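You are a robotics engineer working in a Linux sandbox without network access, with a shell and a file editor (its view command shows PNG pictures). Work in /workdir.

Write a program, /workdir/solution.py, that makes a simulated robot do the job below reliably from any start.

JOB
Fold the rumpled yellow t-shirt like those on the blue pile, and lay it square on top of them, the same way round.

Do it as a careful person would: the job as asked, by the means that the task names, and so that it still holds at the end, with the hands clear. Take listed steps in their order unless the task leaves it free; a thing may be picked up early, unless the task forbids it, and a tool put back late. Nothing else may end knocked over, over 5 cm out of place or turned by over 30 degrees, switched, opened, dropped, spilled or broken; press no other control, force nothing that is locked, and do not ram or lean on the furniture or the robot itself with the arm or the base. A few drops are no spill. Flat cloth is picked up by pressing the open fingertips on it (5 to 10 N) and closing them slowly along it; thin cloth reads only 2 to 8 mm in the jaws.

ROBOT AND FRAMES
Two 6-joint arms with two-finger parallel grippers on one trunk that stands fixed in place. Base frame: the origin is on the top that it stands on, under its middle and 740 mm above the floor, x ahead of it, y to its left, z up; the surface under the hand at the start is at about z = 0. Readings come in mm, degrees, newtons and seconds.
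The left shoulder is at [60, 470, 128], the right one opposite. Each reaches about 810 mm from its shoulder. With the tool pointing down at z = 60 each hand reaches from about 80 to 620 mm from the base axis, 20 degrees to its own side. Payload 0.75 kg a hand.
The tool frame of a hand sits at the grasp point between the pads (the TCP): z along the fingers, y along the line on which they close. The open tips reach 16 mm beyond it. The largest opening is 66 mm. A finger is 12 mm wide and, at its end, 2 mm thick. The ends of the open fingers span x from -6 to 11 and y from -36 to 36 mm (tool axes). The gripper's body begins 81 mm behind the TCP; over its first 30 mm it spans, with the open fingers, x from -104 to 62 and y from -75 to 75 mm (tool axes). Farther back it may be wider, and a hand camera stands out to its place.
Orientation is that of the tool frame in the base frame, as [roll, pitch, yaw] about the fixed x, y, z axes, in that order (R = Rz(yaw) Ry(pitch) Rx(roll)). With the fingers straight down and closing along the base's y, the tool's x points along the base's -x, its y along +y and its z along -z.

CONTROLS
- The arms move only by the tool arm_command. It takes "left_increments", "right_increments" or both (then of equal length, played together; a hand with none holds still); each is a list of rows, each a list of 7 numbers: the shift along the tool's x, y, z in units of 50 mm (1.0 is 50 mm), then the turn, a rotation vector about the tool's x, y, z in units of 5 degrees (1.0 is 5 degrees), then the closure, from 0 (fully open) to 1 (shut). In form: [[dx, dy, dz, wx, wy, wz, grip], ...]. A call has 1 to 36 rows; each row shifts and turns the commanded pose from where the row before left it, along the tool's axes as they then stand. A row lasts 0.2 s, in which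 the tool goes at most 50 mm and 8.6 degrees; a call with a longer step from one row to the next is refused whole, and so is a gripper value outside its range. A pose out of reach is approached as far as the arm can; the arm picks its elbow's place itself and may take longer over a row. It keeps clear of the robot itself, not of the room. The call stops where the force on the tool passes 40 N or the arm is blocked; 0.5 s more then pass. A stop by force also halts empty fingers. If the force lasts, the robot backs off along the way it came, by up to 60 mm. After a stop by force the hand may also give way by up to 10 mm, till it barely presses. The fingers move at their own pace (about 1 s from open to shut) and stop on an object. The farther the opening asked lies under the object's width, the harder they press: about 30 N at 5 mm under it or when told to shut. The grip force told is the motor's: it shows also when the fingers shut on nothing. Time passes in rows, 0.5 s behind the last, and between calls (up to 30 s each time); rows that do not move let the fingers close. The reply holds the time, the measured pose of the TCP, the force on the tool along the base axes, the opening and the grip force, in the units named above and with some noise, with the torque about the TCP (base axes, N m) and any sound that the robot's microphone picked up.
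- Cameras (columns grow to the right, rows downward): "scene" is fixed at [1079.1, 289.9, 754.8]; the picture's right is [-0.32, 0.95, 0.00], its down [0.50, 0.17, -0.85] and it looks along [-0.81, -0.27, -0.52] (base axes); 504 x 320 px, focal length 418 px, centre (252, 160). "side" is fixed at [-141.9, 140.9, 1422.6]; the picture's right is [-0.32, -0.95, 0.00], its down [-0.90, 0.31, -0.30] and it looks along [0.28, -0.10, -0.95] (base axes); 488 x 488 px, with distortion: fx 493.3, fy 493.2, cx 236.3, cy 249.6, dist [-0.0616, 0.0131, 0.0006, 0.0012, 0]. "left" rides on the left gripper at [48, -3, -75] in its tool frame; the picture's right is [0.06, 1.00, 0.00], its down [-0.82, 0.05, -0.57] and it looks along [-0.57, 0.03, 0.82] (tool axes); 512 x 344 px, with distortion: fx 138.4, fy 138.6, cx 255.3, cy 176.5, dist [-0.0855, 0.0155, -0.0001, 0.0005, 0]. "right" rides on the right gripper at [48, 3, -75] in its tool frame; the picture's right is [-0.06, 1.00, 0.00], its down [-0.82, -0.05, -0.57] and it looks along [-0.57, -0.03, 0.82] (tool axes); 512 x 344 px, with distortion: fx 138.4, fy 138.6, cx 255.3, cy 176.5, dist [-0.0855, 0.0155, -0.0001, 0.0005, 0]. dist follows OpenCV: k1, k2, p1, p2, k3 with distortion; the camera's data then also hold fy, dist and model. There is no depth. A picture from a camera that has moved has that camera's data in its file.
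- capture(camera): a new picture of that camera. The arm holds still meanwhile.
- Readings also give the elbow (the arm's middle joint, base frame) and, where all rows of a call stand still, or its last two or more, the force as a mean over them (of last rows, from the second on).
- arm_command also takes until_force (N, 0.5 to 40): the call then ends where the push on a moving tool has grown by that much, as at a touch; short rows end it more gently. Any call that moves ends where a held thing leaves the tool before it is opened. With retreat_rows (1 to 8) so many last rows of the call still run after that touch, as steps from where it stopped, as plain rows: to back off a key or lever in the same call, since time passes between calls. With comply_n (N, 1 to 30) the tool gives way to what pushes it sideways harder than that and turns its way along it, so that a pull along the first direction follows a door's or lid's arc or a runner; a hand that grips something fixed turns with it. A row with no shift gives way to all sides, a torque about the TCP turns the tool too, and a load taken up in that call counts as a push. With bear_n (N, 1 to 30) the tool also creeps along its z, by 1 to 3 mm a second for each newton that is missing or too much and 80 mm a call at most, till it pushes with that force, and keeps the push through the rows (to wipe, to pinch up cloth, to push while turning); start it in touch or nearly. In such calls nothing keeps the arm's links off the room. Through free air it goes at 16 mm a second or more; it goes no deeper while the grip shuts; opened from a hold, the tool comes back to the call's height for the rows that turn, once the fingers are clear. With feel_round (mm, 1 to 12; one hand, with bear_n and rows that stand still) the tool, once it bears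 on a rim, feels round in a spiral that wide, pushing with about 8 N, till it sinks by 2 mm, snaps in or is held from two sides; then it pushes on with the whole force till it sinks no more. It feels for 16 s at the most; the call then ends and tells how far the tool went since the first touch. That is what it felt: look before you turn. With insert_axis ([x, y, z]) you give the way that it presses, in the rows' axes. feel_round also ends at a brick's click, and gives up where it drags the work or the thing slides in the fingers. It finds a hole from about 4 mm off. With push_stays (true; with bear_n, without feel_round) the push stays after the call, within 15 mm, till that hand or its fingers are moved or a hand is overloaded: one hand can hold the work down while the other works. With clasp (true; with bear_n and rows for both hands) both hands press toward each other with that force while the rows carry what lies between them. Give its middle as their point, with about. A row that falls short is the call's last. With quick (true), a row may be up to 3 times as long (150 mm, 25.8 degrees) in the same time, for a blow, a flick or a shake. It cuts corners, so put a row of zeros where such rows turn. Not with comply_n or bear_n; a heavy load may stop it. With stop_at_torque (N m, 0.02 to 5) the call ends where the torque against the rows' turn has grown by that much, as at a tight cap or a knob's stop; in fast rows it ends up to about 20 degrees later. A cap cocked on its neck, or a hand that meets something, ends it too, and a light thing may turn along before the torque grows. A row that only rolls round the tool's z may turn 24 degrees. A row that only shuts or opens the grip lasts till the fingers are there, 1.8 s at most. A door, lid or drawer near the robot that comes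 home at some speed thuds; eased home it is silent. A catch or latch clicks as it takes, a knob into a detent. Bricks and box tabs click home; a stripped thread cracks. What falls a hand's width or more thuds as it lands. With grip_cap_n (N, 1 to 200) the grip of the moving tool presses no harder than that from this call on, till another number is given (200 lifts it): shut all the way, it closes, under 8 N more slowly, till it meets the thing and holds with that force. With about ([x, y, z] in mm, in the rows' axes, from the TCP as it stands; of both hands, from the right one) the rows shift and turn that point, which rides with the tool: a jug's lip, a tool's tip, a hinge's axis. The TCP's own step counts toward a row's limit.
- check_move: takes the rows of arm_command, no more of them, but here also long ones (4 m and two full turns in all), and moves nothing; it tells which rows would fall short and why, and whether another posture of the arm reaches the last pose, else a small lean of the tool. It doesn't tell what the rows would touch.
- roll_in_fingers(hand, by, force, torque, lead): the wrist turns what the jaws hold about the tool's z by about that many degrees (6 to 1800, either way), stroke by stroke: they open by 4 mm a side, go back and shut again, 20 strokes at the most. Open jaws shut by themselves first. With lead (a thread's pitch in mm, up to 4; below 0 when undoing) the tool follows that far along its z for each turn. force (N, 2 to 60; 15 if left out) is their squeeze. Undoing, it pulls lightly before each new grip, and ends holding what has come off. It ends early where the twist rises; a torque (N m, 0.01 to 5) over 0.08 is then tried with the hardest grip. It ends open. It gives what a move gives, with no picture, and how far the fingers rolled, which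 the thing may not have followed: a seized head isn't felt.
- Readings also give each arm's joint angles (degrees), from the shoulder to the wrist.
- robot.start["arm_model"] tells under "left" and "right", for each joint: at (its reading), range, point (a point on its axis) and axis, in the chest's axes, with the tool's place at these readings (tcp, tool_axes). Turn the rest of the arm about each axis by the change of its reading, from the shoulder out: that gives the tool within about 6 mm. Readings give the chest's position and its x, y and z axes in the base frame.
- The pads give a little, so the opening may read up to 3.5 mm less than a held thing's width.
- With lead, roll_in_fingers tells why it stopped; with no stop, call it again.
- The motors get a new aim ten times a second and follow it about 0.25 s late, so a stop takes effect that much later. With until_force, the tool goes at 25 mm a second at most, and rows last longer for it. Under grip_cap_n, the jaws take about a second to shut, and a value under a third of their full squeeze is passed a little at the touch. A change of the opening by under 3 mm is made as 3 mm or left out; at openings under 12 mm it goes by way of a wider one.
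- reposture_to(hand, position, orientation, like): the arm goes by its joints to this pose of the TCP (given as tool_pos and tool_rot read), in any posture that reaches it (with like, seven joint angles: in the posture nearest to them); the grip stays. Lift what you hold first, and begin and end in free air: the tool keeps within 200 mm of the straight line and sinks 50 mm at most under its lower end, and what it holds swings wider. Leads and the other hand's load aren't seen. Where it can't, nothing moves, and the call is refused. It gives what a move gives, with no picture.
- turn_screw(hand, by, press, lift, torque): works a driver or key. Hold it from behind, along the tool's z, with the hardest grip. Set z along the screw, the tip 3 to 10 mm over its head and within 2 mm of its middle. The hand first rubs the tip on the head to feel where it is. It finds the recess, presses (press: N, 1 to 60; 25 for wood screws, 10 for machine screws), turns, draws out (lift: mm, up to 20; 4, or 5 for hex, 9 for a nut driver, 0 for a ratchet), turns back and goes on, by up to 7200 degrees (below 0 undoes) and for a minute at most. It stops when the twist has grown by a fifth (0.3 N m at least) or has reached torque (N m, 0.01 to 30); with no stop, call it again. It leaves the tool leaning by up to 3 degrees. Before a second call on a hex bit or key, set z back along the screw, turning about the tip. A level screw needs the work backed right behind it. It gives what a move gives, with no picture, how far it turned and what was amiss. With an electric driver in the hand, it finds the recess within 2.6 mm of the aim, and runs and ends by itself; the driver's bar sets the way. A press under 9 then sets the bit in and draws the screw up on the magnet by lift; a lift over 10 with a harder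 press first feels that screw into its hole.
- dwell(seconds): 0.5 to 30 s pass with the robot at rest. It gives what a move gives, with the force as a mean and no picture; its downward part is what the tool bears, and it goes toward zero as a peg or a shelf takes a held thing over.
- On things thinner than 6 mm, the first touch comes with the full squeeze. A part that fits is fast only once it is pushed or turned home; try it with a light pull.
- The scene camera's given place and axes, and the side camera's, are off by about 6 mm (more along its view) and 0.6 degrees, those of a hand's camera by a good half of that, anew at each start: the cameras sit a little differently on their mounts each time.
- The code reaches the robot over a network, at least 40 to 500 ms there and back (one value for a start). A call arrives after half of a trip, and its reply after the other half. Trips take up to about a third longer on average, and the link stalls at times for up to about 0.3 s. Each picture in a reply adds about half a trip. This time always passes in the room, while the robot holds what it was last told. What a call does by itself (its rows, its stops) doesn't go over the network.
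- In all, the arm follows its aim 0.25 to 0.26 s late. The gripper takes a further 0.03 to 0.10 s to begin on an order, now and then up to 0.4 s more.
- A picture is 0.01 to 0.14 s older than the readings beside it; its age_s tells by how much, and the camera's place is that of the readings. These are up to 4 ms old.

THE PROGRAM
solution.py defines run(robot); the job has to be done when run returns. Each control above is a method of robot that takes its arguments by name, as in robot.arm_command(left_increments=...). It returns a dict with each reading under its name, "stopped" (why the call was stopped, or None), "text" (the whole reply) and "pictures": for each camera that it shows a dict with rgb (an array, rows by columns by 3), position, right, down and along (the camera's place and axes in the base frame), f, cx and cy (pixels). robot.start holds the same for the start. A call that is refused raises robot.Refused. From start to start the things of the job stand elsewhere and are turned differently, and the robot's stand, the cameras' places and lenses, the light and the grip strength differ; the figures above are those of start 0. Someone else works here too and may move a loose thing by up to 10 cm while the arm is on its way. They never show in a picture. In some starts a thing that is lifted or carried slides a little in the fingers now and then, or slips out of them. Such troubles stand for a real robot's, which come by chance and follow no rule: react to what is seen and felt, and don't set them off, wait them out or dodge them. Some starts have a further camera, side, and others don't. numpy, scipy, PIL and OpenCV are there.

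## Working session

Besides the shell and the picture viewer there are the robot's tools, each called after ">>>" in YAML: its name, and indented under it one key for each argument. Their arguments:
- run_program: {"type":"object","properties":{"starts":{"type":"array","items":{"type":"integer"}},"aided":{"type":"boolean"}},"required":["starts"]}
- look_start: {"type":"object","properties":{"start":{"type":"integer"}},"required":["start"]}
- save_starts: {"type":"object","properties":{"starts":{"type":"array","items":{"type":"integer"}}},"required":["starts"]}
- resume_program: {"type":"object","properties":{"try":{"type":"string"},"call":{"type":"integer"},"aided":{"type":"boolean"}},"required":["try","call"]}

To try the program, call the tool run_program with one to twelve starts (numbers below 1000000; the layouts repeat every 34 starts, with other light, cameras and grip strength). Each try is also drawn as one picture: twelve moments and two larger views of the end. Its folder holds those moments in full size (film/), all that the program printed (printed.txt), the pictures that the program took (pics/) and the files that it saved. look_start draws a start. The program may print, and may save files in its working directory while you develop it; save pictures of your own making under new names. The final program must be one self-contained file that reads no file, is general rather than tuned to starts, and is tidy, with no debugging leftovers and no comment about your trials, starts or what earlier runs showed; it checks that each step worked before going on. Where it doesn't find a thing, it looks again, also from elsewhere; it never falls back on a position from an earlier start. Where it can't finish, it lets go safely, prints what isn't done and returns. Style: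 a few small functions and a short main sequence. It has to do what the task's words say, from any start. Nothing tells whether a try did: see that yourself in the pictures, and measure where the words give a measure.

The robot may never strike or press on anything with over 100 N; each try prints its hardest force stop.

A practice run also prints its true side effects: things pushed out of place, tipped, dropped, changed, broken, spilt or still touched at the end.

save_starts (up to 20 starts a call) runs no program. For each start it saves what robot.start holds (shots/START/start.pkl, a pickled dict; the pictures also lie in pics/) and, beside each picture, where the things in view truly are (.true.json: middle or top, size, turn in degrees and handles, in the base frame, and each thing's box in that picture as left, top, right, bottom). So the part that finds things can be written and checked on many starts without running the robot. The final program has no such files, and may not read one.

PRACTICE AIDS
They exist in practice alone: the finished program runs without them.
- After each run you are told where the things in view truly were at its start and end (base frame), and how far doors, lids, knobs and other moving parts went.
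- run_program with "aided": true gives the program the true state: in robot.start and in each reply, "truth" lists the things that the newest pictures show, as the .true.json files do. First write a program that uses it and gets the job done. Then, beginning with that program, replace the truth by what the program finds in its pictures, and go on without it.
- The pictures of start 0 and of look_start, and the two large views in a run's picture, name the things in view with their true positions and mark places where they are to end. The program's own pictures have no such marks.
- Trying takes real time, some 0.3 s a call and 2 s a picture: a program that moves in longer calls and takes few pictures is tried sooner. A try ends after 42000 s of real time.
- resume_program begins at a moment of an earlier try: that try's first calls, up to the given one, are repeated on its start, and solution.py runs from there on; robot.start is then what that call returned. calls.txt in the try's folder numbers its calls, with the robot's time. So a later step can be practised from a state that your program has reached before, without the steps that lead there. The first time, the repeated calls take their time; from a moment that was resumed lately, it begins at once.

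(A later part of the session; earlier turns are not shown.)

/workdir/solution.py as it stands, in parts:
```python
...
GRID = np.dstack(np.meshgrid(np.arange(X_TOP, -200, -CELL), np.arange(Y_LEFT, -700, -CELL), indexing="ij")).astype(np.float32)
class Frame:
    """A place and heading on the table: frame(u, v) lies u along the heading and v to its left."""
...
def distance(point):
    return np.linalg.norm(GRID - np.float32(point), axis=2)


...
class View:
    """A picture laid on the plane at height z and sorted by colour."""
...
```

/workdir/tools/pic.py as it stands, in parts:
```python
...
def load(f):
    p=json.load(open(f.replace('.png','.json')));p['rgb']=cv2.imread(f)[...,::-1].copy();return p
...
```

```bash
cd /workdir; cat dev/p7_stack.py dev/p8_main.py
```

```text
def push_path(pile, goal):
    """The pile's frames, heading as it is pushed, along the gentle arc that takes it nearest to a goal."""
    push = Frame(pile.origin, pile.angle + 90 * round(heading(pile.local(goal)) / 90))
    ahead, left = push.local(goal)
    bend = np.clip(2 * left / (ahead ** 2 + left ** 2 + 1), -1 / 420, 1 / 420) + 1e-9
    turns = np.linspace(0, np.arctan2(ahead * bend, 1 - left * bend), int(ahead / 60) + 2)
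    return [Frame(push(np.sin(turn) / bend, (1 - np.cos(turn)) / bend), push.angle + np.degrees(turn)) for turn in turns]


def push_pile(arms, pile, path, lean):
    """One push, with two fingertips against the lowest shirt, which turns as they do."""
    hand = min(HANDS, key=lambda h: radius(h, pile.origin) + radius(h, path[-1].origin))
    ahead = azimuth(hand, (pile.origin + path[-1].origin) / 2)
    yaw = ahead + wrap(path[0].angle - ahead, 180) - path[0].angle
    rim = np.abs(direction(path[0].angle - pile.angle)) @ PILE[0] + 10

    def behind(frame, back, z):
        return {hand: leaning(at(frame(-rim - back, 0), z, yaw + frame.angle, gap=OPENING), frame.angle, lean)}

    drive(arms, {**PARK, **behind(path[0], 40, 200)}, behind(path[0], 40, 115))
    if arms.move(behind(path[0], 40, 45), behind(path[0], 30, 10), speed=70) and arms.measured(hand)[0][2] < 42:
        arms.move(*(behind(frame, 0, 12) for frame in path), speed=90)
    back = -30 * path[-1].axes[0]
    arms.move({hand: arms.shifted(hand, *back, 12)}, {hand: arms.shifted(hand, *back, 125)}, speed=120)


def slide_pile(arms, room, goal, lean):
    """Slides the pile to a goal, pushing from one side only."""
    way = push_path(room.pile, goal)[-1].angle
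    for _ in range(3):
        path = push_path(room.pile, goal)
        if np.linalg.norm(path[-1].origin - path[0].origin) < 28 or abs(wrap(path[0].angle - way)) > 65:
            break
        push_pile(arms, room.pile, path, lean)
        room.find_pile(path[-1].origin, room.pile.angle + 0.7 * (path[-1].angle - path[0].angle))


def laying_place(room, packet):
    """A place, clear of the folded shirt, to which one push takes the pile and at which both hands can lay that on it."""
    on_table = depth(room.table)

    def cost(goal):
        first, *_, last = push_path(room.pile, goal)
        place = Frame(last.origin, room.pile.angle + last.angle - first.angle)
        corners = place(PILE)
        tight = np.r_[130 - np.linalg.norm(np.vstack([corners, last(260, 0)]), axis=1), 160 - np.abs(packet.local(corners)).max(1),
                      45 - ndimage.map_coordinates(on_table, to_cell(corners).T[::-1], order=0)]
        effort = min(strains(*((place(u, 66), place(u, -66), limit) for u, limit in ((-90, 630), (150, 600)))))
        return effort + 9 * (np.maximum(tight, 0) ** 2).sum() + (last.angle - first.angle) ** 2 + 3 * np.linalg.norm(goal - last.origin)

    return min(GRID[150:250:8, 180:380:8].reshape(-1, 2), key=cost)


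def folded_shirt(arms, near, z):
    """The mask, frame and size of the folded shirt near a frame, seen from above."""
    middle = near.origin
    for _ in range(3):
        view = look_at(arms, middle, 290, z)
        mask = blob(view.yellow & (view.sharpness > 0) & (distance(middle) < 300))
        if not mask.any():
            break
        frame, size = box(mask, near.angle)
        LAST[:] = [rgb_of(view), mask]; VIEW[:] = [view]  # dev
        if np.linalg.norm(frame.origin - middle) < 35:
            return mask, frame, size, GRID[view.red & mask]
        middle = frame.origin
    raise Trouble("the folded shirt was not found")


def hand_error(arms, room, hand, yaw):
    """How far from its noted place this hand, turned so, finds the flag printed on the pile."""
    flag = room.pile(FLAG)
    for _ in range(3):
        pose = at(flag, PILE_TOP, yaw)
        drive(arms, {**PARK, hand: backed(hand, pose, 150, 18)}, {hand: backed(hand, pose, 70, 18)})
        view = look(arms, hand, PILE_TOP)
        seen = GRID[opened(view.red, 3) & (view.sharpness > 0) & (distance(flag) < 75)]
        if len(seen) < 40:
            break
        flag = seen.mean(0)
        log("flag", hand, (flag - room.pile(FLAG)).round(), len(seen))  # dev
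        if np.linalg.norm(flag - pose[:2]) < 15:
            return flag - room.pile(FLAG)
    raise Trouble("the pile is not where it was seen")


def fold_grips(room, mask, frame, size, inset):
    """Poses that straddle the fold at both ends, such that each hand can turn on to the pile."""
    turn, poses = wrap(room.pile.angle + 180 - frame.angle), {}
    for hand, side in zip(share_out((room.pile(0, -82), room.pile(0, 82), 600)), (1, -1)):
        across = side * (edge(mask, frame, 28 - size[0] / 2, side) - P["side"])
        point = frame(inset - edge(mask, Frame(frame.origin, frame.angle + 90), across, 1), across)
        ahead = azimuth(hand, point) + wrap(frame.angle + 90 - azimuth(hand, point), 180)
        yaw = min(ahead + np.array([-180, 0, 180]), key=lambda y: max(abs(y - azimuth(hand, point)), abs(y + turn - azimuth(hand, room.pile.origin))))
        poses[hand] = leaning(leaning(at(point, 9, yaw), frame.angle - 90 * side, P["lean"]), frame.angle, 15)
    return poses


def straddle(arms, mask, poses):
    """Grips the fold; whether both hands have all its layers."""
    poses = sight(arms, mask, poses, 14)
    drive(arms, {h: backed(h, poses[h], 40, gap=48) for h in HANDS}, {**{h: backed(h, poses[h], 0, gap=48) for h in HANDS}, "speed": 70})
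    arms.move({**{h: arms.shifted(h) for h in HANDS}, "rows": 3}, bear_n=8)
    arms.move({**{h: arms.shifted(h, dz=-5, gap=0) for h in HANDS}, "rows": 3}, {"rows": 2})
    log("straddled", {h: arms.gap(h) for h in HANDS})  # dev
    return min(arms.gap(h) for h in HANDS) > 4.5


def lay_on_pile(arms, room, packet, size, grips, errors):
    """Lifts the folded shirt by its fold and lays it on the pile, turned over so that the collar shows.

    It goes in short moves, because each corrects the hands' lag, and the shirt hangs flat only from level hands.
    """
    turn, start = wrap(room.pile.angle + 180 - packet.angle), dict(arms.way)

    def held(point, z, share, lean=0):
        frame, poses = Frame(point, packet.angle + share * turn), {}
        for h in HANDS:
            across = packet.local(grips[h][:2])[1]
            place = frame(0, P["taut"] * across) + (1 - share) * (start[h] - grips[h])[:2] + share * errors[h]
            pose = leaning(at(place, z, grips[h][3] + share * turn), frame.angle - 90 * np.sign(across), P["lean"])
            poses[h] = leaning(pose, room.pile.angle, lean)
        return poses

    end, length = 19 - size[0] / 2, size[0] - 12
    lifted, over = packet(92 - size[0] / 2, 0), room.pile(end + length + 40, 0)
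    rise = [held(packet(u - size[0] / 2, 0), z, 0) for u, z in ((32, 80), (60, 130), (92, 180), (92, 220), (92, 250), (92, 280))]
    across = [held(lifted + share * (over - lifted), 280, share) for share in np.linspace(0, 1, 7)[1:]]
    path = length * np.array([(1.2, 1.1), (1.19, 0.98), (1.17, 0.85), (1.1, 0.74), (0.85, 0.66), (0.6, 0.55), (0.22, 0.28), (0, 0.1)])
    steps = rise + across + [held(room.pile(end + u, 0), PILE_TOP + z, 1, max(35 - 0.2 * u, 0)) for u, z in path]
    for first, second in zip(steps[::2], steps[1::2]):
        drive(arms, first, second, speed=160)
        if P["snaps"]: hang_snap(arms)  # dev
    release(arms, HANDS, 36)


def carry_to_pile(arms, room, packet):
    errors = None
    for inset in (12, 16, 20):
        mask, packet, size, _ = folded_shirt(arms, packet, 16)
        show_laid("packet", VIEW[0], packet)  # dev
        log("packet", size.round(), packet.origin.round(), packet.angle)  # dev
        if not (180 < size[0] < 250 and 150 < size[1] < 220):
            raise Trouble("the shirt did not stay folded")
        grips, turn = fold_grips(room, mask, packet, size, inset), wrap(room.pile.angle + 180 - packet.angle)
        errors = errors or {h: hand_error(arms, room, h, grips[h][3] + turn) for h in (room.sleeve_hand, room.hem_hand)}
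        if straddle(arms, mask, grips):
            return lay_on_pile(arms, room, packet, size, grips, errors)
        release(arms, HANDS)
    raise Trouble("the folded shirt could not be gripped")


def check_laid(arms, room):
    """The shirt has to lie on the pile with its front up and its edges near the pile's."""
    mask, _, _, flag = folded_shirt(arms, room.pile, PILE_TOP + 17)
    points = room.pile.local(outline(mask))
    beyond = np.array([points.max(0), -points.min(0)]) - PILE[0]
    show_laid("laid", VIEW[0], room.pile)  # dev
    log("laid", beyond.T.round().tolist(), room.pile.local(flag.mean(0)).round() if len(flag) else None, TRUTH)  # dev
    if len(flag) < 40 or max(np.abs(beyond).max(), np.abs(beyond.sum(0)).max()) > 30:
        raise Trouble("the shirt does not lie neatly on the pile")


def stack(arms, room, packet):
    """Brings the pile within reach of both hands, lays the folded shirt on it and slides it back."""
    home = room.find_pile(room.pile.origin, room.pile.angle).origin
    try:
        slide_pile(arms, room, laying_place(room, packet), 8)
        carry_to_pile(arms, room, packet)
        check_laid(arms, room)
    except (Trouble, arms.robot.Refused):
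        let_go(arms, room)
        room.find_pile(room.pile.origin, room.pile.angle)
        raise
    finally:
        slide_pile(arms, room, home, 35)
    if np.linalg.norm(room.pile.origin - home) > 50:
        print("The pile is not quite back in its place.")


TIME_LIMIT = 900
TIME_LIMIT = 290  # dev


def let_go(arms, room):
    """Sets down what the hands still hold, on free table, and opens them."""
    shut = [h for h in HANDS if arms.way[h][6] < 20]
    holding = [h for h in shut if arms.gap(h) > 0.6]
    if len(holding) == 1 and arms.way[holding[0]][2] > 100:
        hand = holding[0]
        spot = room.plan([0], CORNERS * 120, lambda f: strain(hand, f.origin, 480) + strain(OTHER[hand], f.origin, 600)).origin
        arms.move({OTHER[hand]: PARK[OTHER[hand]], hand: at(spot, 480, azimuth(hand, spot))}, {hand: at(spot, 70, azimuth(hand, spot))})
    elif holding:
        arms.move({h: arms.shifted(h, dz=min(0, 70 - arms.way[h][2])) for h in holding})
    if shut:
        release(arms, shut, OPENING)


def run(robot):
    arms, room, problem = Arms(robot), None, "time ran out"
    while arms.reading["t"] < TIME_LIMIT:
        try:
            room = room or Room(arms)
            shirt, frame = spread_out(arms, room)
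            fold_side(arms, room, shirt, frame)
            stack(arms, room, fold_hem(arms, room, frame.angle))
            problem = None
            break
        except (Trouble, robot.Refused) as trouble:
            problem = trouble
            log("TROUBLE", trouble)  # dev
            let_go(arms, room)
            if "neatly" in str(trouble) or "folded" in str(trouble): break  # dev
    arms.move(PARK)
    snap(arms, "end")  # dev
    print("Not done: %s." % problem if problem else "The shirt is folded and lies on the pile.")
```

```bash
cd /workdir; cat tools/build.py; cat tools/ed.py; python - <<'E'
import pickle, numpy as np
m,t,out=pickle.load(open('runs/049_start18/cal.pkl','rb'))
import json
print(json.dumps(m['left'])[:1500])
print([ (x['name'],x.get('centre')) for x in t])
print(out[0][0]); print({k:v for k,v in out[0][1]['left'].items() if k!='rgb'})
E
ls work
```

```text
import sys,glob
final='final' in sys.argv
extra=[a for a in sys.argv[1:] if a.endswith('.py')]
parts=sorted(glob.glob('/workdir/dev/p[1-9]_*.py'))
s=''.join(open(p).read() for p in parts)
if final: s=''.join(l for l in s.splitlines(True) if not l.rstrip().endswith('# dev'))
else: s=open('/workdir/dev/p0_dev.py').read()+s+''.join(open(e).read() for e in extra)
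open('/workdir/solution.py','w').write(s);compile(s,'solution.py','exec');print(len(s.splitlines()),'lines')
def sub(f,a,b):
    f='/workdir/dev/'+f; s=open(f).read(); assert s.count(a)==1,(f,a[:60],s.count(a)); open(f,'w').write(s.replace(a,b))
def func(f,name,new):
    """replace a top-level def/class (or method if name starts with spaces)"""
    import re
    f='/workdir/dev/'+f; s=open(f).read(); ind=name[:len(name)-len(name.lstrip())]; name=name.strip()
    m=re.search(r'^%s(def|class) %s\b.*?(?=\n+(?:%s)\S|\n*\Z)'%(ind,name,'|'.join(' '*k for k in range(0,len(ind)+1,4))),s,re.S|re.M); assert m,name
    open(f,'w').write(s[:m.start()]+new.strip('\n')+s[m.end():])
{"at": [0.32, -3.47, 0.0, 87.53, -0.1, 97.12, 0.27], "range": [[-175.0, 175.0], [-104.0, 70.0], [0.0, 0.0], [2.0, 178.0], [-175.0, 175.0], [-105.0, 126.0], [-175.0, 175.0]], "point": [[60.0, 470.0, -48.0], [60.0, 470.0, 0.0], [60.0, 470.0, 0.0], [101.3, 469.8, 303.1], [300.2, 468.7, 323.8], [399.6, 468.1, 334.2], [397.5, 468.3, 229.4]], "axis": [[0.0, 0.0, -1.0], [0.0055, 1.0, 0.0], [0.0, 0.0, 0.0], [0.0055, 1.0, 0.0], [-0.9946, 0.0055, -0.1036], [0.0054, 1.0, 0.0018], [0.0205, -0.0019, 0.9998]], "slides": [false, false, false, false, false, false, false], "tcp": [395.6, 468.5, 134.5], "tool_axes": [[-0.9998, -0.0001, 0.0197], [-0.0001, 1.0, 0.0019], [-0.0197, 0.0019, -0.9998]]}
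[('yellow t-shirt', [203.0, -151.0, 28.0]), ('folded blue t-shirt', [485.0, -441.0, 31.0]), ('folded blue t-shirt', [491.0, -447.0, 10.0])]
{'stopped': None, 't': 1.7, 'left_tool_pos': [299.2, 379.1, 391.8], 'left_tool_rot': [179.3, 7.5, 179.7], 'left_wrist_force': [0.2, 0.2, -3.2], 'left_torque': [-0.01, -0.01, -0.11], 'left_gripper_width': 66.0, 'left_grip_force': 0.0, 'left_joint angles': [23.6, -15.6, 0.0, 74.1, -4.0, 114.8, 21.4], 'left_elbow': [38.9, 479.0, 432.9], 'right_tool_pos': [296.9, -380.8, 392.7], 'right_tool_rot': [-179.7, 7.7, -179.7], 'right_wrist_force': [-1.8, -1.9, -5.6], 'right_torque': [0.03, -0.01, 0.1], 'right_gripper_width': 66.0, 'right_grip_force': 0.0, 'right_joint angles': [23.2, -16.2, 0.0, 74.4, -3.6, 114.7, 21.2], 'right_elbow': [36.1, -479.9, 433.2], "left joints allow a turn about the tool's z of": [190.0, -150.0], "right joints allow a turn about the tool's z of": [150.0, -190.0], 'chest position': [-0.1, -0.0, 128.1], 'chest axes': [[1.0, 0.0, 0.0], [0.0, 1.0, 0.0], [0.0, 0.0, 1.0]], 'truth': [{'name': 'yellow t-shirt', 'centre': [203.0, -151.0, 28.0], 'corners': [[329.0, -155.0, 7.0], [172.0, -56.0, 38.0], [90.0, -110.0, 13.0], [227.0, -260.0, 11.0]], 'top_z': 73.0, 'own_corners': [[138.0, -156.0, 2.0], [195.0, -228.0, 2.0], [233.0, -243.0, 1.0], [133.0, -89.0, 1.0]], 'lies_open': 0.2, 'neck': [303.0, -135.0, 2.0]}, {'name': 'folded blue t-shirt', 'centre': [485.0, -441.0, 31.0], 'size': [189.0, 229.0, 21.0], 'yaw': -44.0, 'tilt': 0, 'foot_top_z': [21.0, 42.0]}, {'name': 'folded blue t-shirt', 'centre': [491.0, -447.0, 10.0], 'size': [189.0, 229.0, 21.0], 'yaw': -46.0, 'tilt': 0, 'foot_top_z': [-2.0, 22.0]}]}
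{'position': array([242. , 376.5, 459.7]), 'right': array([-0.0577,  0.9984,  0.0069]), 'down': array([0.7349, 0.0378, 0.6771]), 'along': array([ 0.6757,  0.0442, -0.7358]), 'f': 138.4, 'cx': 255.3, 'cy': 176.5, 'fy': 138.6, 'dist': array([-0.0855,  0.0155, -0.0001,  0.0005,  0.    ]), 'model': 'radial', 'age_s': 0.042}
fit.py
land.py
mast.py
tfit.py
```

```bash
cd /workdir; cat > work/cal.py <<'E'
import pickle, numpy as np, cv2, sys, itertools, os
from scipy.spatial.transform import Rotation as R
from scipy.optimize import least_squares
def free_mask(p):
    h,w=p['rgb'].shape[:2]; v,u=np.mgrid[:h,:w]; a=np.abs(u-p['cx'])
    return ((v<132+0.14*a)|((a<0.3*v-20)&(v<225))).astype(np.uint8)
def rays(p,px):
    K=np.array([[p['f'],0,p['cx']],[0,p.get('fy',p['f']),p['cy']],[0,0,1]])
    q=cv2.undistortPointsIter(px.reshape(-1,1,2).astype(np.float64),K,np.array(p.get('dist',np.zeros(5)),float),None,None,(3,100,1e-9))[:,0]
    r=np.c_[q,np.ones(len(q))]; return r/np.linalg.norm(r,axis=1)[:,None]
def feats(p):
    g=cv2.resize(cv2.cvtColor(p['rgb'],cv2.COLOR_RGB2GRAY),None,fx=2,fy=2,interpolation=cv2.INTER_CUBIC)
    k,d=cv2.SIFT_create(1500,contrastThreshold=0.02).detectAndCompute(g,cv2.resize(free_mask(p),None,fx=2,fy=2))
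    px=(np.array([x.pt for x in k])+0.5)/2-0.5
    return px,rays(p,px),d
def axes(p): return np.array([p['right'],p['down'],p['along']]).T
def load(s):
    f='work/cal_%d.pkl'%s
    m,t,out=pickle.load(open('runs/049_start%d/cal.pkl'%s,'rb'))
    if os.path.exists(f): return m,t,out,pickle.load(open(f,'rb'))
    M={}
    for h in ('left','right'):
        F=[feats(o[1][h]) for o in out]; L=[]
        for i,j in itertools.combinations(range(len(out)),2):
            ms=cv2.BFMatcher().knnMatch(F[i][2],F[j][2],k=2)
            for a,b in ms:
                if a.distance<0.7*b.distance: L.append((i,j,*F[i][1][a.queryIdx],*F[j][1][a.trainIdx]))
        M[h]=np.array(L)
    pickle.dump(M,open(f,'wb')); return m,t,out,M
def joint_axes(model,q):
    pts=np.array(model['point'],float)+[0,0,128]; ax=np.array(model['axis'],float); dq=np.array(q)-model['at']
    for k in range(7):
        r=R.from_rotvec(ax[k]*dq[k],degrees=True)
        pts[k+1:]=pts[k]+r.apply(pts[k+1:]-pts[k]) if k<6 else pts[k+1:]
        ax[k+1:]=r.apply(ax[k+1:]) if k<6 else ax[k+1:]
    return pts,ax
def epi(Rs,Ps,L):
    i,j=L[:,0].astype(int),L[:,1].astype(int)
    a=np.einsum('nij,nj->ni',Rs[i],L[:,2:5]); b=np.einsum('nij,nj->ni',Rs[j],L[:,5:8]); t=Ps[j]-Ps[i]
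    t=t/np.linalg.norm(t,axis=1)[:,None]
    na,nb=np.cross(t,a),np.cross(t,b)
    return np.degrees((na*b).sum(1)/np.sqrt((na**2).sum(1)+(nb**2).sum(1)+1e-9))
if __name__=='__main__':
  np.set_printoptions(precision=2,suppress=True,linewidth=170)
  for s in map(int,sys.argv[1].split(',')):
    m,t,out,M=load(s)
    for h in ('left','right'):
        L=M[h]; R0=np.array([axes(o[1][h]) for o in out]); P0=np.array([o[1][h]['position'] for o in out])
        L=L[np.linalg.norm(P0[L[:,0].astype(int)]-P0[L[:,1].astype(int)],axis=1)>30]
        L=L[np.abs(epi(R0,P0,L))<8]
        T=np.array([R.from_euler('xyz',o[0][h+'_tool_rot'],degrees=True).as_matrix() for o in out]); TP=np.array([o[0][h+'_tool_pos'] for o in out])
        J=[joint_axes(m[h],o[0][h+'_joint angles']) for o in out]
        def tool(x,back):
            w=np.einsum('nij,j->ni',T,x[:3]); D=R.from_rotvec(w,degrees=True).as_matrix(); c=TP-back*T[:,:,2]
            return D@R0, c+np.einsum('nij,nj->ni',D,P0-c)
        def joints(x):
            x=np.radians(np.insert(x,2,0))
            w=np.array([x@a for p,a in J]); d=np.array([x@np.cross(a,P-p) for (p,a),P in zip(J,P0)])
            return R.from_rotvec(w).as_matrix()@R0,P0+d
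        def fit(f,n,prior):
            x=np.zeros(n)
            for sc in (2,0.6,0.2):
                x=least_squares(lambda x:np.r_[epi(*f(x),L),x*prior],x,loss='cauchy',f_scale=sc).x
            e=np.abs(epi(*f(x),L)); return x,np.median(e),(e<0.2).mean()
        print(s,h,len(L),'raw %.2f'%np.median(np.abs(epi(R0,P0,L))))
        for back in (0,100,200): print('   tool',back,*fit(lambda x:tool(x,back),3,0.01))
        print('   joints',*fit(joints,6,0.03))
E
time python work/cal.py 18,15,20,28
```

```text
18 left 340 raw 0.72
   tool 0 [-0.9   0.19  0.89] 0.7224303979366715 0.22941176470588234
   tool 100 [-0.42 -0.32  0.82] 0.7284660304103944 0.22058823529411764
   tool 200 [-0.75  0.19  0.86] 0.7145385859163494 0.21470588235294116
   joints [ 1.55  0.01 -0.16 -3.08  1.1  -0.28] 0.2026076937754068 0.4970588235294118
18 right 1318 raw 1.13
   tool 0 [-2.92  0.03  4.74] 0.4906756792667883 0.2101669195751138
   tool 100 [-1.99  0.18  5.21] 0.5593618905856307 0.18968133535660092
   tool 200 [-1.5   0.21  5.18] 0.6018311182343792 0.17830045523520485
   joints [-0.8   2.54 -1.65  5.26 -0.06  2.81] 0.3746709081057189 0.3512898330804249
15 left 694 raw 0.47
   tool 0 [-0.29 -0.22 -3.47] 0.21973583532154345 0.4827089337175792
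   tool 100 [-0.27 -0.21 -3.45] 0.2194595973101665 0.47982708933717577
   tool 200 [-0.25 -0.18 -3.44] 0.22100223870246571 0.4783861671469741
   joints [-1.74  0.39 -0.71  0.7  -0.42  3.05] 0.1779615612017097 0.5273775216138329
15 right 1725 raw 0.42
   tool 0 [-0.4   0.08  1.  ] 0.37239012825604867 0.2591304347826087
   tool 100 [-0.42  0.03  0.92] 0.36965433631140876 0.2788405797101449
   tool 200 [-0.39  0.01  0.91] 0.35899878170449323 0.28753623188405797
   joints [-2.29  1.77 -0.13 -1.49 -0.12  1.88] 0.2384039430831288 0.4533333333333333
20 left 2038 raw 0.43
   tool 0 [1.21 0.37 0.36] 0.25545254270361456 0.4043179587831207
   tool 100 [0.83 0.39 0.29] 0.26007252555929183 0.4097154072620216
   tool 200 [0.62 0.34 0.25] 0.26365497756755396 0.401864573110893
   joints [17.18 -0.25  1.4   2.4  -0.48 -1.09] 0.1897385377752218 0.5196270853778214
20 right 1573 raw 0.44
   tool 0 [-1.42 -0.68 -0.65] 0.3018358601741551 0.3356643356643357
   tool 100 [-1.33 -0.67 -0.71] 0.29843435122129713 0.343928798474253
   tool 200 [-1.23 -0.65 -0.74] 0.2923723771682157 0.3445645263827082
   joints [-1.87 -0.12 -0.03  2.   -1.12  0.62] 0.07110804169573895 0.8092816274634457
28 left 1487 raw 0.82
   tool 0 [-0.47  0.7  -5.18] 0.2903297884424094 0.3981170141223941
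   tool 100 [-0.34  0.54 -5.16] 0.2819725180188295 0.39744451916610624
   tool 200 [-0.27  0.43 -5.17] 0.28284773775635597 0.4021519838601211
   joints [-13.68   0.5   -0.04  -1.17   0.3    5.25] 0.22125061123144968 0.4714189643577673
28 right 1937 raw 0.71
   tool 0 [ 0.16 -0.97  4.66] 0.5253100907637694 0.21579762519359835
   tool 100 [ 0.25 -0.51  4.19] 0.5681326208823281 0.2323180175529169
   tool 200 [ 0.22 -0.36  4.03] 0.5724267919991493 0.24006195147134746
   joints [-14.97  -0.71   0.07   1.85  -2.87   2.75] 0.18000908646199473 0.5343314403717089
real	0m16.070s
user	0m19.520s
sys	0m1.428s
```

```bash
cd /workdir; cat > work/cal2.py <<'E'
import sys; sys.path.insert(0,'work')
from cal import *
np.set_printoptions(precision=1,suppress=True,linewidth=190)
for s,h in [(a.split(':')[0],a.split(':')[1]) for a in sys.argv[1].split(',')]:
    s=int(s); m,t,out,M=load(s)
    L=M[h]; R0=np.array([axes(o[1][h]) for o in out]); P0=np.array([o[1][h]['position'] for o in out])
    L=L[np.linalg.norm(P0[L[:,0].astype(int)]-P0[L[:,1].astype(int)],axis=1)>30]
    L=L[np.abs(epi(R0,P0,L))<8]
    Q=np.array([o[0][h+'_joint angles'] for o in out])
    J=[joint_axes(m[h],q) for q in Q]; A=np.array([a for p,a in J]); B=np.array([np.cross(a,P-p) for (p,a),P in zip(J,P0)])
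    def joints(x):
        e=np.tile(np.insert(x[:6],2,0),(16,1))
        if len(x)>6: e[:,4:]+=x[6:].reshape(16,3)
        r=np.radians(e)
        return R.from_rotvec(np.einsum('nk,nki->ni',r,A)).as_matrix()@R0,P0+np.einsum('nk,nki->ni',r,B),e
    x=np.zeros(6); pr=np.array([1,.5,.5,.03,.03,.03])
    def solve(x,pr,sc):
        def f(x):
            e=epi(*joints(x)[:2],L); return np.r_[sc*np.sign(e)*np.sqrt(np.log1p((e/sc)**2)),x*pr]
        return least_squares(f,x).x
    for sc in (2,.6): x=solve(x,pr,sc)
    x=np.r_[x,np.zeros(48)]; pr=np.r_[pr,np.full(48,0.1)]
    for sc in (.6,.3,.15): x=solve(x,pr,sc)
    e=np.abs(epi(*joints(x)[:2],L)); print(s,h,x[:6],'res %.3f %.2f'%(np.median(e),(e<.2).mean()))
    E=joints(x)[2]
    print('n  ',np.array([((L[:,:2]==k).any(1)&(e<.2)).sum() for k in range(16)]))
    for k in (4,5,6): print('q%d '%(k+1),' '.join('%5.0f'%v for v in Q[:,k])); print(' e ',' '.join('%5.1f'%v for v in E[:,k]))
E
time python work/cal2.py 18:right,15:right,20:left,20:right,28:left,28:right
```

```text
18 right [ 0.   0.2  0.3  4.8 -0.8  1.6] res 0.139 0.59
n   [112 123 146 148  62  50  97  30  81  87  28 135  84  64 155 156]
q5     -4    -0    -1    -1    -1    -1    -1    -1    -0    -0    -1    -1   -24    24    -0    -0
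 e    5.1   5.1   5.1   5.0   5.1   4.8   4.9   3.6   4.7   3.9   5.7   4.8   5.0   4.9   5.1   5.0
q6    115   107   112    87    90    90    93    93    93    93    58   102    96    96    87   106
 e   -1.3  -1.0  -0.6  -0.8  -1.2  -0.1   0.1   1.9  -1.7  -2.1  -1.1  -1.0  -1.2  -0.4  -0.8  -1.0
q7     21     3     2     2    -2   -44   -31  -104    45    94     0    -0    14   -14     1     2
 e    1.5   1.3   1.4   1.1   1.3   0.7   0.9   8.4   1.2   1.2   0.3   1.2   1.6   0.8   1.3   1.2
15 right [-0.   0.3  0.  -2.3 -1.   3. ] res 0.116 0.66
n   [182 194 217 114 112 107 144  84 145 121 113 166 109 166 145 161]
q5     -4    -0    -0    -0    -0    -0    -0    -0    -0    -0    -0    -0   -24    23     0    -0
 e   -1.7  -1.9  -2.2  -2.3  -2.4  -2.8  -2.6  -3.1  -2.4  -2.9  -2.9  -2.0  -2.5  -1.9  -2.2  -2.0
q6    115   107   112    87    90    89    92    93    93    94    58   102    96    96    87   107
 e   -0.8  -0.9  -0.8  -1.1  -1.2  -0.8  -0.7  -0.5  -1.5  -1.7  -1.0  -1.2  -0.5  -1.4  -1.1  -0.9
q7     21     3     2     2    -2   -44   -31  -105    45    94     0    -0    14   -14     1     2
 e    2.8   3.0   2.9   3.2   3.4   2.9   2.9   2.8   3.0   3.1   3.4   3.4   3.6   2.5   3.0   3.0
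20 left [ 0.   0.3  0.1  2.1 -0.1 -1. ] res 0.093 0.72
n   [182 266 243 222 158 111 226  77 183 109  54 251 169 202 227 268]
q5     -3     0    -0    -0     0    -0    -0    -0    -0     0    -0    -0   -24    24     0     0
 e    2.2   2.2   2.2   2.3   2.2   1.8   1.9   1.3   2.3   2.1   2.0   2.3   2.3   2.1   2.3   2.2
q6    115   107   112    88    89    90    93    93    93    93    58   102    96    96    86   106
 e   -0.1  -0.0  -0.0  -0.0   0.1   0.2   0.2  -0.0  -0.4  -0.8   0.1  -0.0  -0.0  -0.0  -0.0  -0.0
q7     22     2     2     2    -2   -44   -32  -105    44    94     0     0    13   -14     1     2
 e   -0.8  -0.9  -0.9  -1.1  -1.1  -1.2  -1.0  -0.9  -0.9  -0.7  -0.7  -1.0  -1.1  -0.9  -1.1  -0.9
20 right [ 0.  -0.3 -0.7  2.3 -0.7  2.4] res 0.051 0.86
n   [334 256 169 131 200 121 120  12 190 133 134 223 244  40 129 264]
q5     -4    -1    -1    -1    -1    -1    -1    -1    -1    -1    -1    -1   -25    23    -0    -1
 e    2.3   2.4   2.3   2.4   2.4   2.3   2.4   1.9   2.4   2.1   1.5   2.8   2.4   2.6   2.3   2.5
q6    114   107   112    88    89    89    93    93    93    93    58   102    96    96    87   106
 e   -0.4  -0.6  -0.9  -0.9  -0.6  -0.5  -0.9  -0.4  -0.9  -0.7  -0.8  -0.7  -0.2  -1.2  -0.9  -0.6
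q7     21     3     2     2    -2   -43   -32  -104    45    94     1     0    14   -13     2     2
 e    2.5   2.4   2.6   2.3   2.2   2.3   2.5   2.4   2.4   2.1   2.7   2.3   2.0   2.5   2.4   2.4
28 left [-0.   0.   0.  -2.   0.5  5.3] res 0.116 0.60
n   [ 60 128 209 132 139 119 119  88  82  72  32 160 102 110 106 138]
q5     -4    -1    -1    -1    -1    -1    -1    -1    -1    -1    -1    -1   -24    23    -0    -1
 e   -1.7  -2.0  -1.9  -2.0  -2.1  -2.5  -2.2  -2.3  -1.6  -1.4  -1.9  -2.1  -1.5  -2.5  -2.0  -1.9
q6    115   107   112    88    90    90    92    93    93    93    58   102    96    96    87   106
 e    0.3   0.5   0.7   0.8   0.6   0.4   0.7  -0.1   0.8   0.4   0.9   0.5   0.8   0.3   0.8   0.4
q7     21     3     2     2    -2   -43   -31  -104    45    95     1     0    14   -13     2     2
 e    4.9   5.1   5.0   5.3   5.4   5.5   5.4   5.7   5.5   5.8   5.4   5.4   5.0   5.5   5.3   5.1
28 right [ 0.  -0.1 -0.   1.9 -2.8  2.5] res 0.112 0.65
n   [ 80 211 231 205  91  79 158  77 158 123  38 273 152 214 220 226]
q5     -3    -0    -0    -0    -0    -0    -1    -0    -0    -0    -1    -0   -24    24     0    -0
 e    2.0   2.0   2.0   1.8   1.8   1.7   1.8   2.0   1.9   2.2   1.9   1.7   2.0   1.5   1.7   1.9
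q6    115   107   112    88    89    90    92    94    94    93    57   102    96    96    87   107
 e   -3.0  -3.0  -2.8  -2.7  -2.8  -3.0  -2.9  -3.2  -2.6  -2.7  -2.6  -2.9  -2.9  -2.9  -2.7  -2.9
q7     22     3     2     2    -2   -44   -31  -104    44    95     1    -0    13   -13     1     2
 e    2.5   2.5   2.4   2.4   2.6   2.7   2.7   2.3   2.6   2.7   2.2   2.7   2.4   2.6   2.4   2.5
real	0m17.179s
user	0m33.417s
sys	0m0.194s
```

```bash
cd /workdir; python tools/build.py final >/dev/null; cp solution.py work/sol.py; cat > work/cal3.py <<'E'
import sys; sys.path.insert(0,'work')
from cal import *
import sol
np.set_printoptions(precision=1,suppress=True,linewidth=190)
SIG=np.array([.3,.4,.4,3,3,3,.3,.3,.3,2.5,2.5,2.5])
def setup(s,h):
    m,t,out,M=load(s)
    R0=np.array([axes(o[1][h]) for o in out]); P0=np.array([o[1][h]['position'] for o in out])
    Q=np.array([o[0][h+'_joint angles'] for o in out])
    J=[joint_axes(m[h],q) for q in Q]; A=np.array([a for p,a in J]); B=np.array([np.cross(a,P-p) for (p,a),P in zip(J,P0)])
    def poses(x):
        r=np.radians(np.insert(x[:6],2,0))
        return R.from_rotvec(r@A).as_matrix()@R0@R.from_rotvec(x[6:9],degrees=True).as_matrix(),P0+r@B+R0@x[9:]
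    L=M[h]; L=L[np.linalg.norm(P0[L[:,0].astype(int)]-P0[L[:,1].astype(int)],axis=1)>30]; L=L[np.abs(epi(R0,P0,L))<8]
    return t,out,L,poses
def solve(L,poses,noise=0.25):
    x=np.zeros(12)
    for sc in (2,.6,.2):
        def f(x):
            e=epi(*poses(x),L); return np.r_[sc*np.sign(e)*np.sqrt(np.log1p((e/sc)**2)),x/SIG*max(noise,sc)]
        x=least_squares(f,x).x
    return x,np.abs(epi(*poses(x),L))
def flag_err(t,out,h,RP):
    pile=[x for x in t if 'blue' in x['name'] and x['centre'][2]>20][0]
    fr=sol.Frame(pile['centre'][:2],pile['yaw']+90); flag=fr(sol.FLAG); E=[]
    for o,Rm,P in zip(out,*RP):
        p=dict(o[1][h],position=P,right=Rm[:,0],down=Rm[:,1],along=Rm[:,2])
        v=sol.View(p,h,41.); d=sol.distance(flag)
        if v.sharpness[d<70].min()>0.2:
            g=sol.GRID[v.red&(d<95)]
            if len(g)>60: E.append(g.mean(0)-flag)
    return np.array(E).reshape(-1,2)
if __name__=='__main__':
  X={}
  for s in map(int,sys.argv[1].split(',')):
    for h in ('left','right'):
        t,out,L,poses=setup(s,h); x,e=solve(L,poses); X[s,h]=x
        a,b=flag_err(t,out,h,poses(0*x)),flag_err(t,out,h,poses(x))
        print(s,h[0],len(L),x,'res %.3f %.2f'%(np.median(e),(e<.2).mean()),*(('raw',a.mean(0),a.std(0),'cal',b.mean(0),b.std(0),len(b)) if len(b) and len(a) else ()),flush=True)
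  pickle.dump(X,open('work/calX.pkl','wb'))
E
time python work/cal3.py 15,18,19,25,20,22,23,29,27,28,46,89
```

```text
15 l 694 [ 0.   0.2 -0.1  0.9 -0.8  3.1  0.1  0.2  0.   3.5  2.4 -0.1] res 0.105 0.64
15 r 1725 [-0.   0.3  0.1 -1.8  0.   1.6  0.   0.2  0.1  3.1 -0.3 -0.1] res 0.118 0.64 raw [-17.9  20.6] [5.4 1.5] cal [-14.6   2.5] [2.2 1.2] 5
18 l 340 [-0.  -0.1 -0.  -2.9  1.6 -0.1 -0.5  0.1  0.   2.   3.2 -2.5] res 0.114 0.60
18 r 1318 [ 0.   0.1 -0.6  4.4  0.   2.1  0.2  0.5  0.3  5.7  0.9 -0.2] res 0.142 0.59 raw [ 55.4 -24.7] [13.   3.9] cal [-4.6 18. ] [0.7 0.5] 2
19 l 299 [ 0.   0.2 -0.5 -1.6 -1.3  1.2  0.  -0.1 -0.2  3.8  4.3 -2.6] res 0.176 0.52
19 r 2161 [-0.  -0.2 -0.2  0.7 -0.1  0.8 -0.1 -0.1 -0.  -1.9  0.5  4.3] res 0.090 0.75 raw [-0.3 -1.6] [1.4 1.8] cal [-5.   3.1] [0.9 0.7] 6
25 l 354 [-0.  -0.4 -0.1 -3.8  1.6  2.8 -0.4  0.1  0.2 -7.5 -2.8 -2.7] res 0.427 0.40
25 r 1236 [-0.   0.2  0.4  0.9 -1.6  1.4  0.2  0.4  0.3  1.6  2.  -4.2] res 0.130 0.63 raw [ 3.3 -4.4] [3.9 3.9] cal [-9.8  9.4] [2.1 1.3] 5
20 l 2038 [ 0.   0.1  0.   1.8 -0.2 -1.2 -0.  -0.   0.1 -3.2 -2.1 -2.4] res 0.094 0.73 raw [10.  12.7] [6.1 3.5] cal [ -7. -12.] [1.4 1.2] 2
20 r 1573 [-0.   0.1 -0.3  1.9 -0.9  0.6 -0.1  0.1  0.   2.5  0.   0.3] res 0.049 0.86
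22 l 1391 [ 0.   0.2  0.1 -0.1  0.6 -1.1 -0.1 -0.2 -0.1 -0.6  0.5 -3. ] res 0.108 0.65 raw [-7.1 -6.1] [4.6 3.9] cal [-8.8 -6.1] [0.8 2.6] 3
22 r 1159 [-0.   0.1  0.2  0.8 -0.8 -0.9 -0.6  0.1  0.1 -1.1  3.7 -2.6] res 0.076 0.77 raw [ -9.7 -57.3] [0. 0.] cal [-10.1 -14.9] [0. 0.] 1
23 l 1008 [ 0.   0.   0.1  1.4  0.3  0.5 -0.2 -0.3 -0.2 -1.6 -3.7  3.7] res 0.147 0.61
23 r 960 [ 0.   0.1 -0.   2.1 -0.5 -0.5  0.2  0.4  0.3 -0.5  0.   2.4] res 0.076 0.79
29 l 1271 [-0.   0.4  0.2  1.1 -1.1  4.1 -0.1  0.3  0.2  0.2  1.1  3.4] res 0.104 0.68 raw [  7.7 -12.4] [9.5 4.2] cal [ -6.7 -10.2] [1.6 2.6] 2
29 r 1610 [ 0.  -0.1 -0.2  2.2  0.4 -2.8 -0.1  0.2  0.1  3.3 -3.9 -3.6] res 0.059 0.79
27 l 1332 [ 0.   0.1  0.2  0.7 -0.6 -1.9  0.  -0.2 -0.1 -0.2 -0.1  1.9] res 0.105 0.66 raw [6.8 1.5] [0.9 1.2] cal [ 4.9 -0.3] [1.3 0.1] 4
27 r 1730 [-0.   0.1 -0.1 -4.8 -0.1  1.3  0.1  0.1  0.1  0.7 -1.6  5.7] res 0.089 0.71
28 l 1487 [-0.   0.  -0.2 -1.   0.1  5.4  0.1  0.2  0.1  0.6  0.7 -6.3] res 0.122 0.60 raw [2.5 7.2] [3.9 3.1] cal [7.  1.7] [1.3 0.1] 4
28 r 1937 [-0.  -0.1 -0.2  2.2 -2.9  2.8 -0.3  0.3  0.3 -3.7 -0.4 -4.5] res 0.110 0.67 raw [-10.5 -84.2] [0. 0.] cal [ 5.8 -6.7] [0.  0.1] 2
46 l 1810 [ 0.   0.3  0.1 -2.3  0.   1.4 -0.1  0.1  0.1 -2.9  4.1 -3.5] res 0.075 0.69 raw [-5.3 -5.6] [3.3 2. ] cal [5.5 4.1] [1.1 0.9] 7
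46 r 1612 [-0.  -0.   0.1  1.   0.8 -2.5 -0.   0.4  0.3 -1.3 -4.2  3.3] res 0.115 0.64
89 l 1601 [-0.  -0.3 -0.2 -0.4  0.4  3.  -0.3 -0.2 -0.1 -2.2  2.6 -0.2] res 0.057 0.77 raw [6.7 9.7] [4.8 1.8] cal [ 5.2 -0.1] [1.3 0.1] 4
89 r 2534 [-0.   0.1 -0.4 -0.9 -1.3 -0.3  0.1 -0.  -0.1  3.9  1.4 -0.6] res 0.059 0.81
real	1m41.135s
user	1m39.649s
sys	0m7.194s
```

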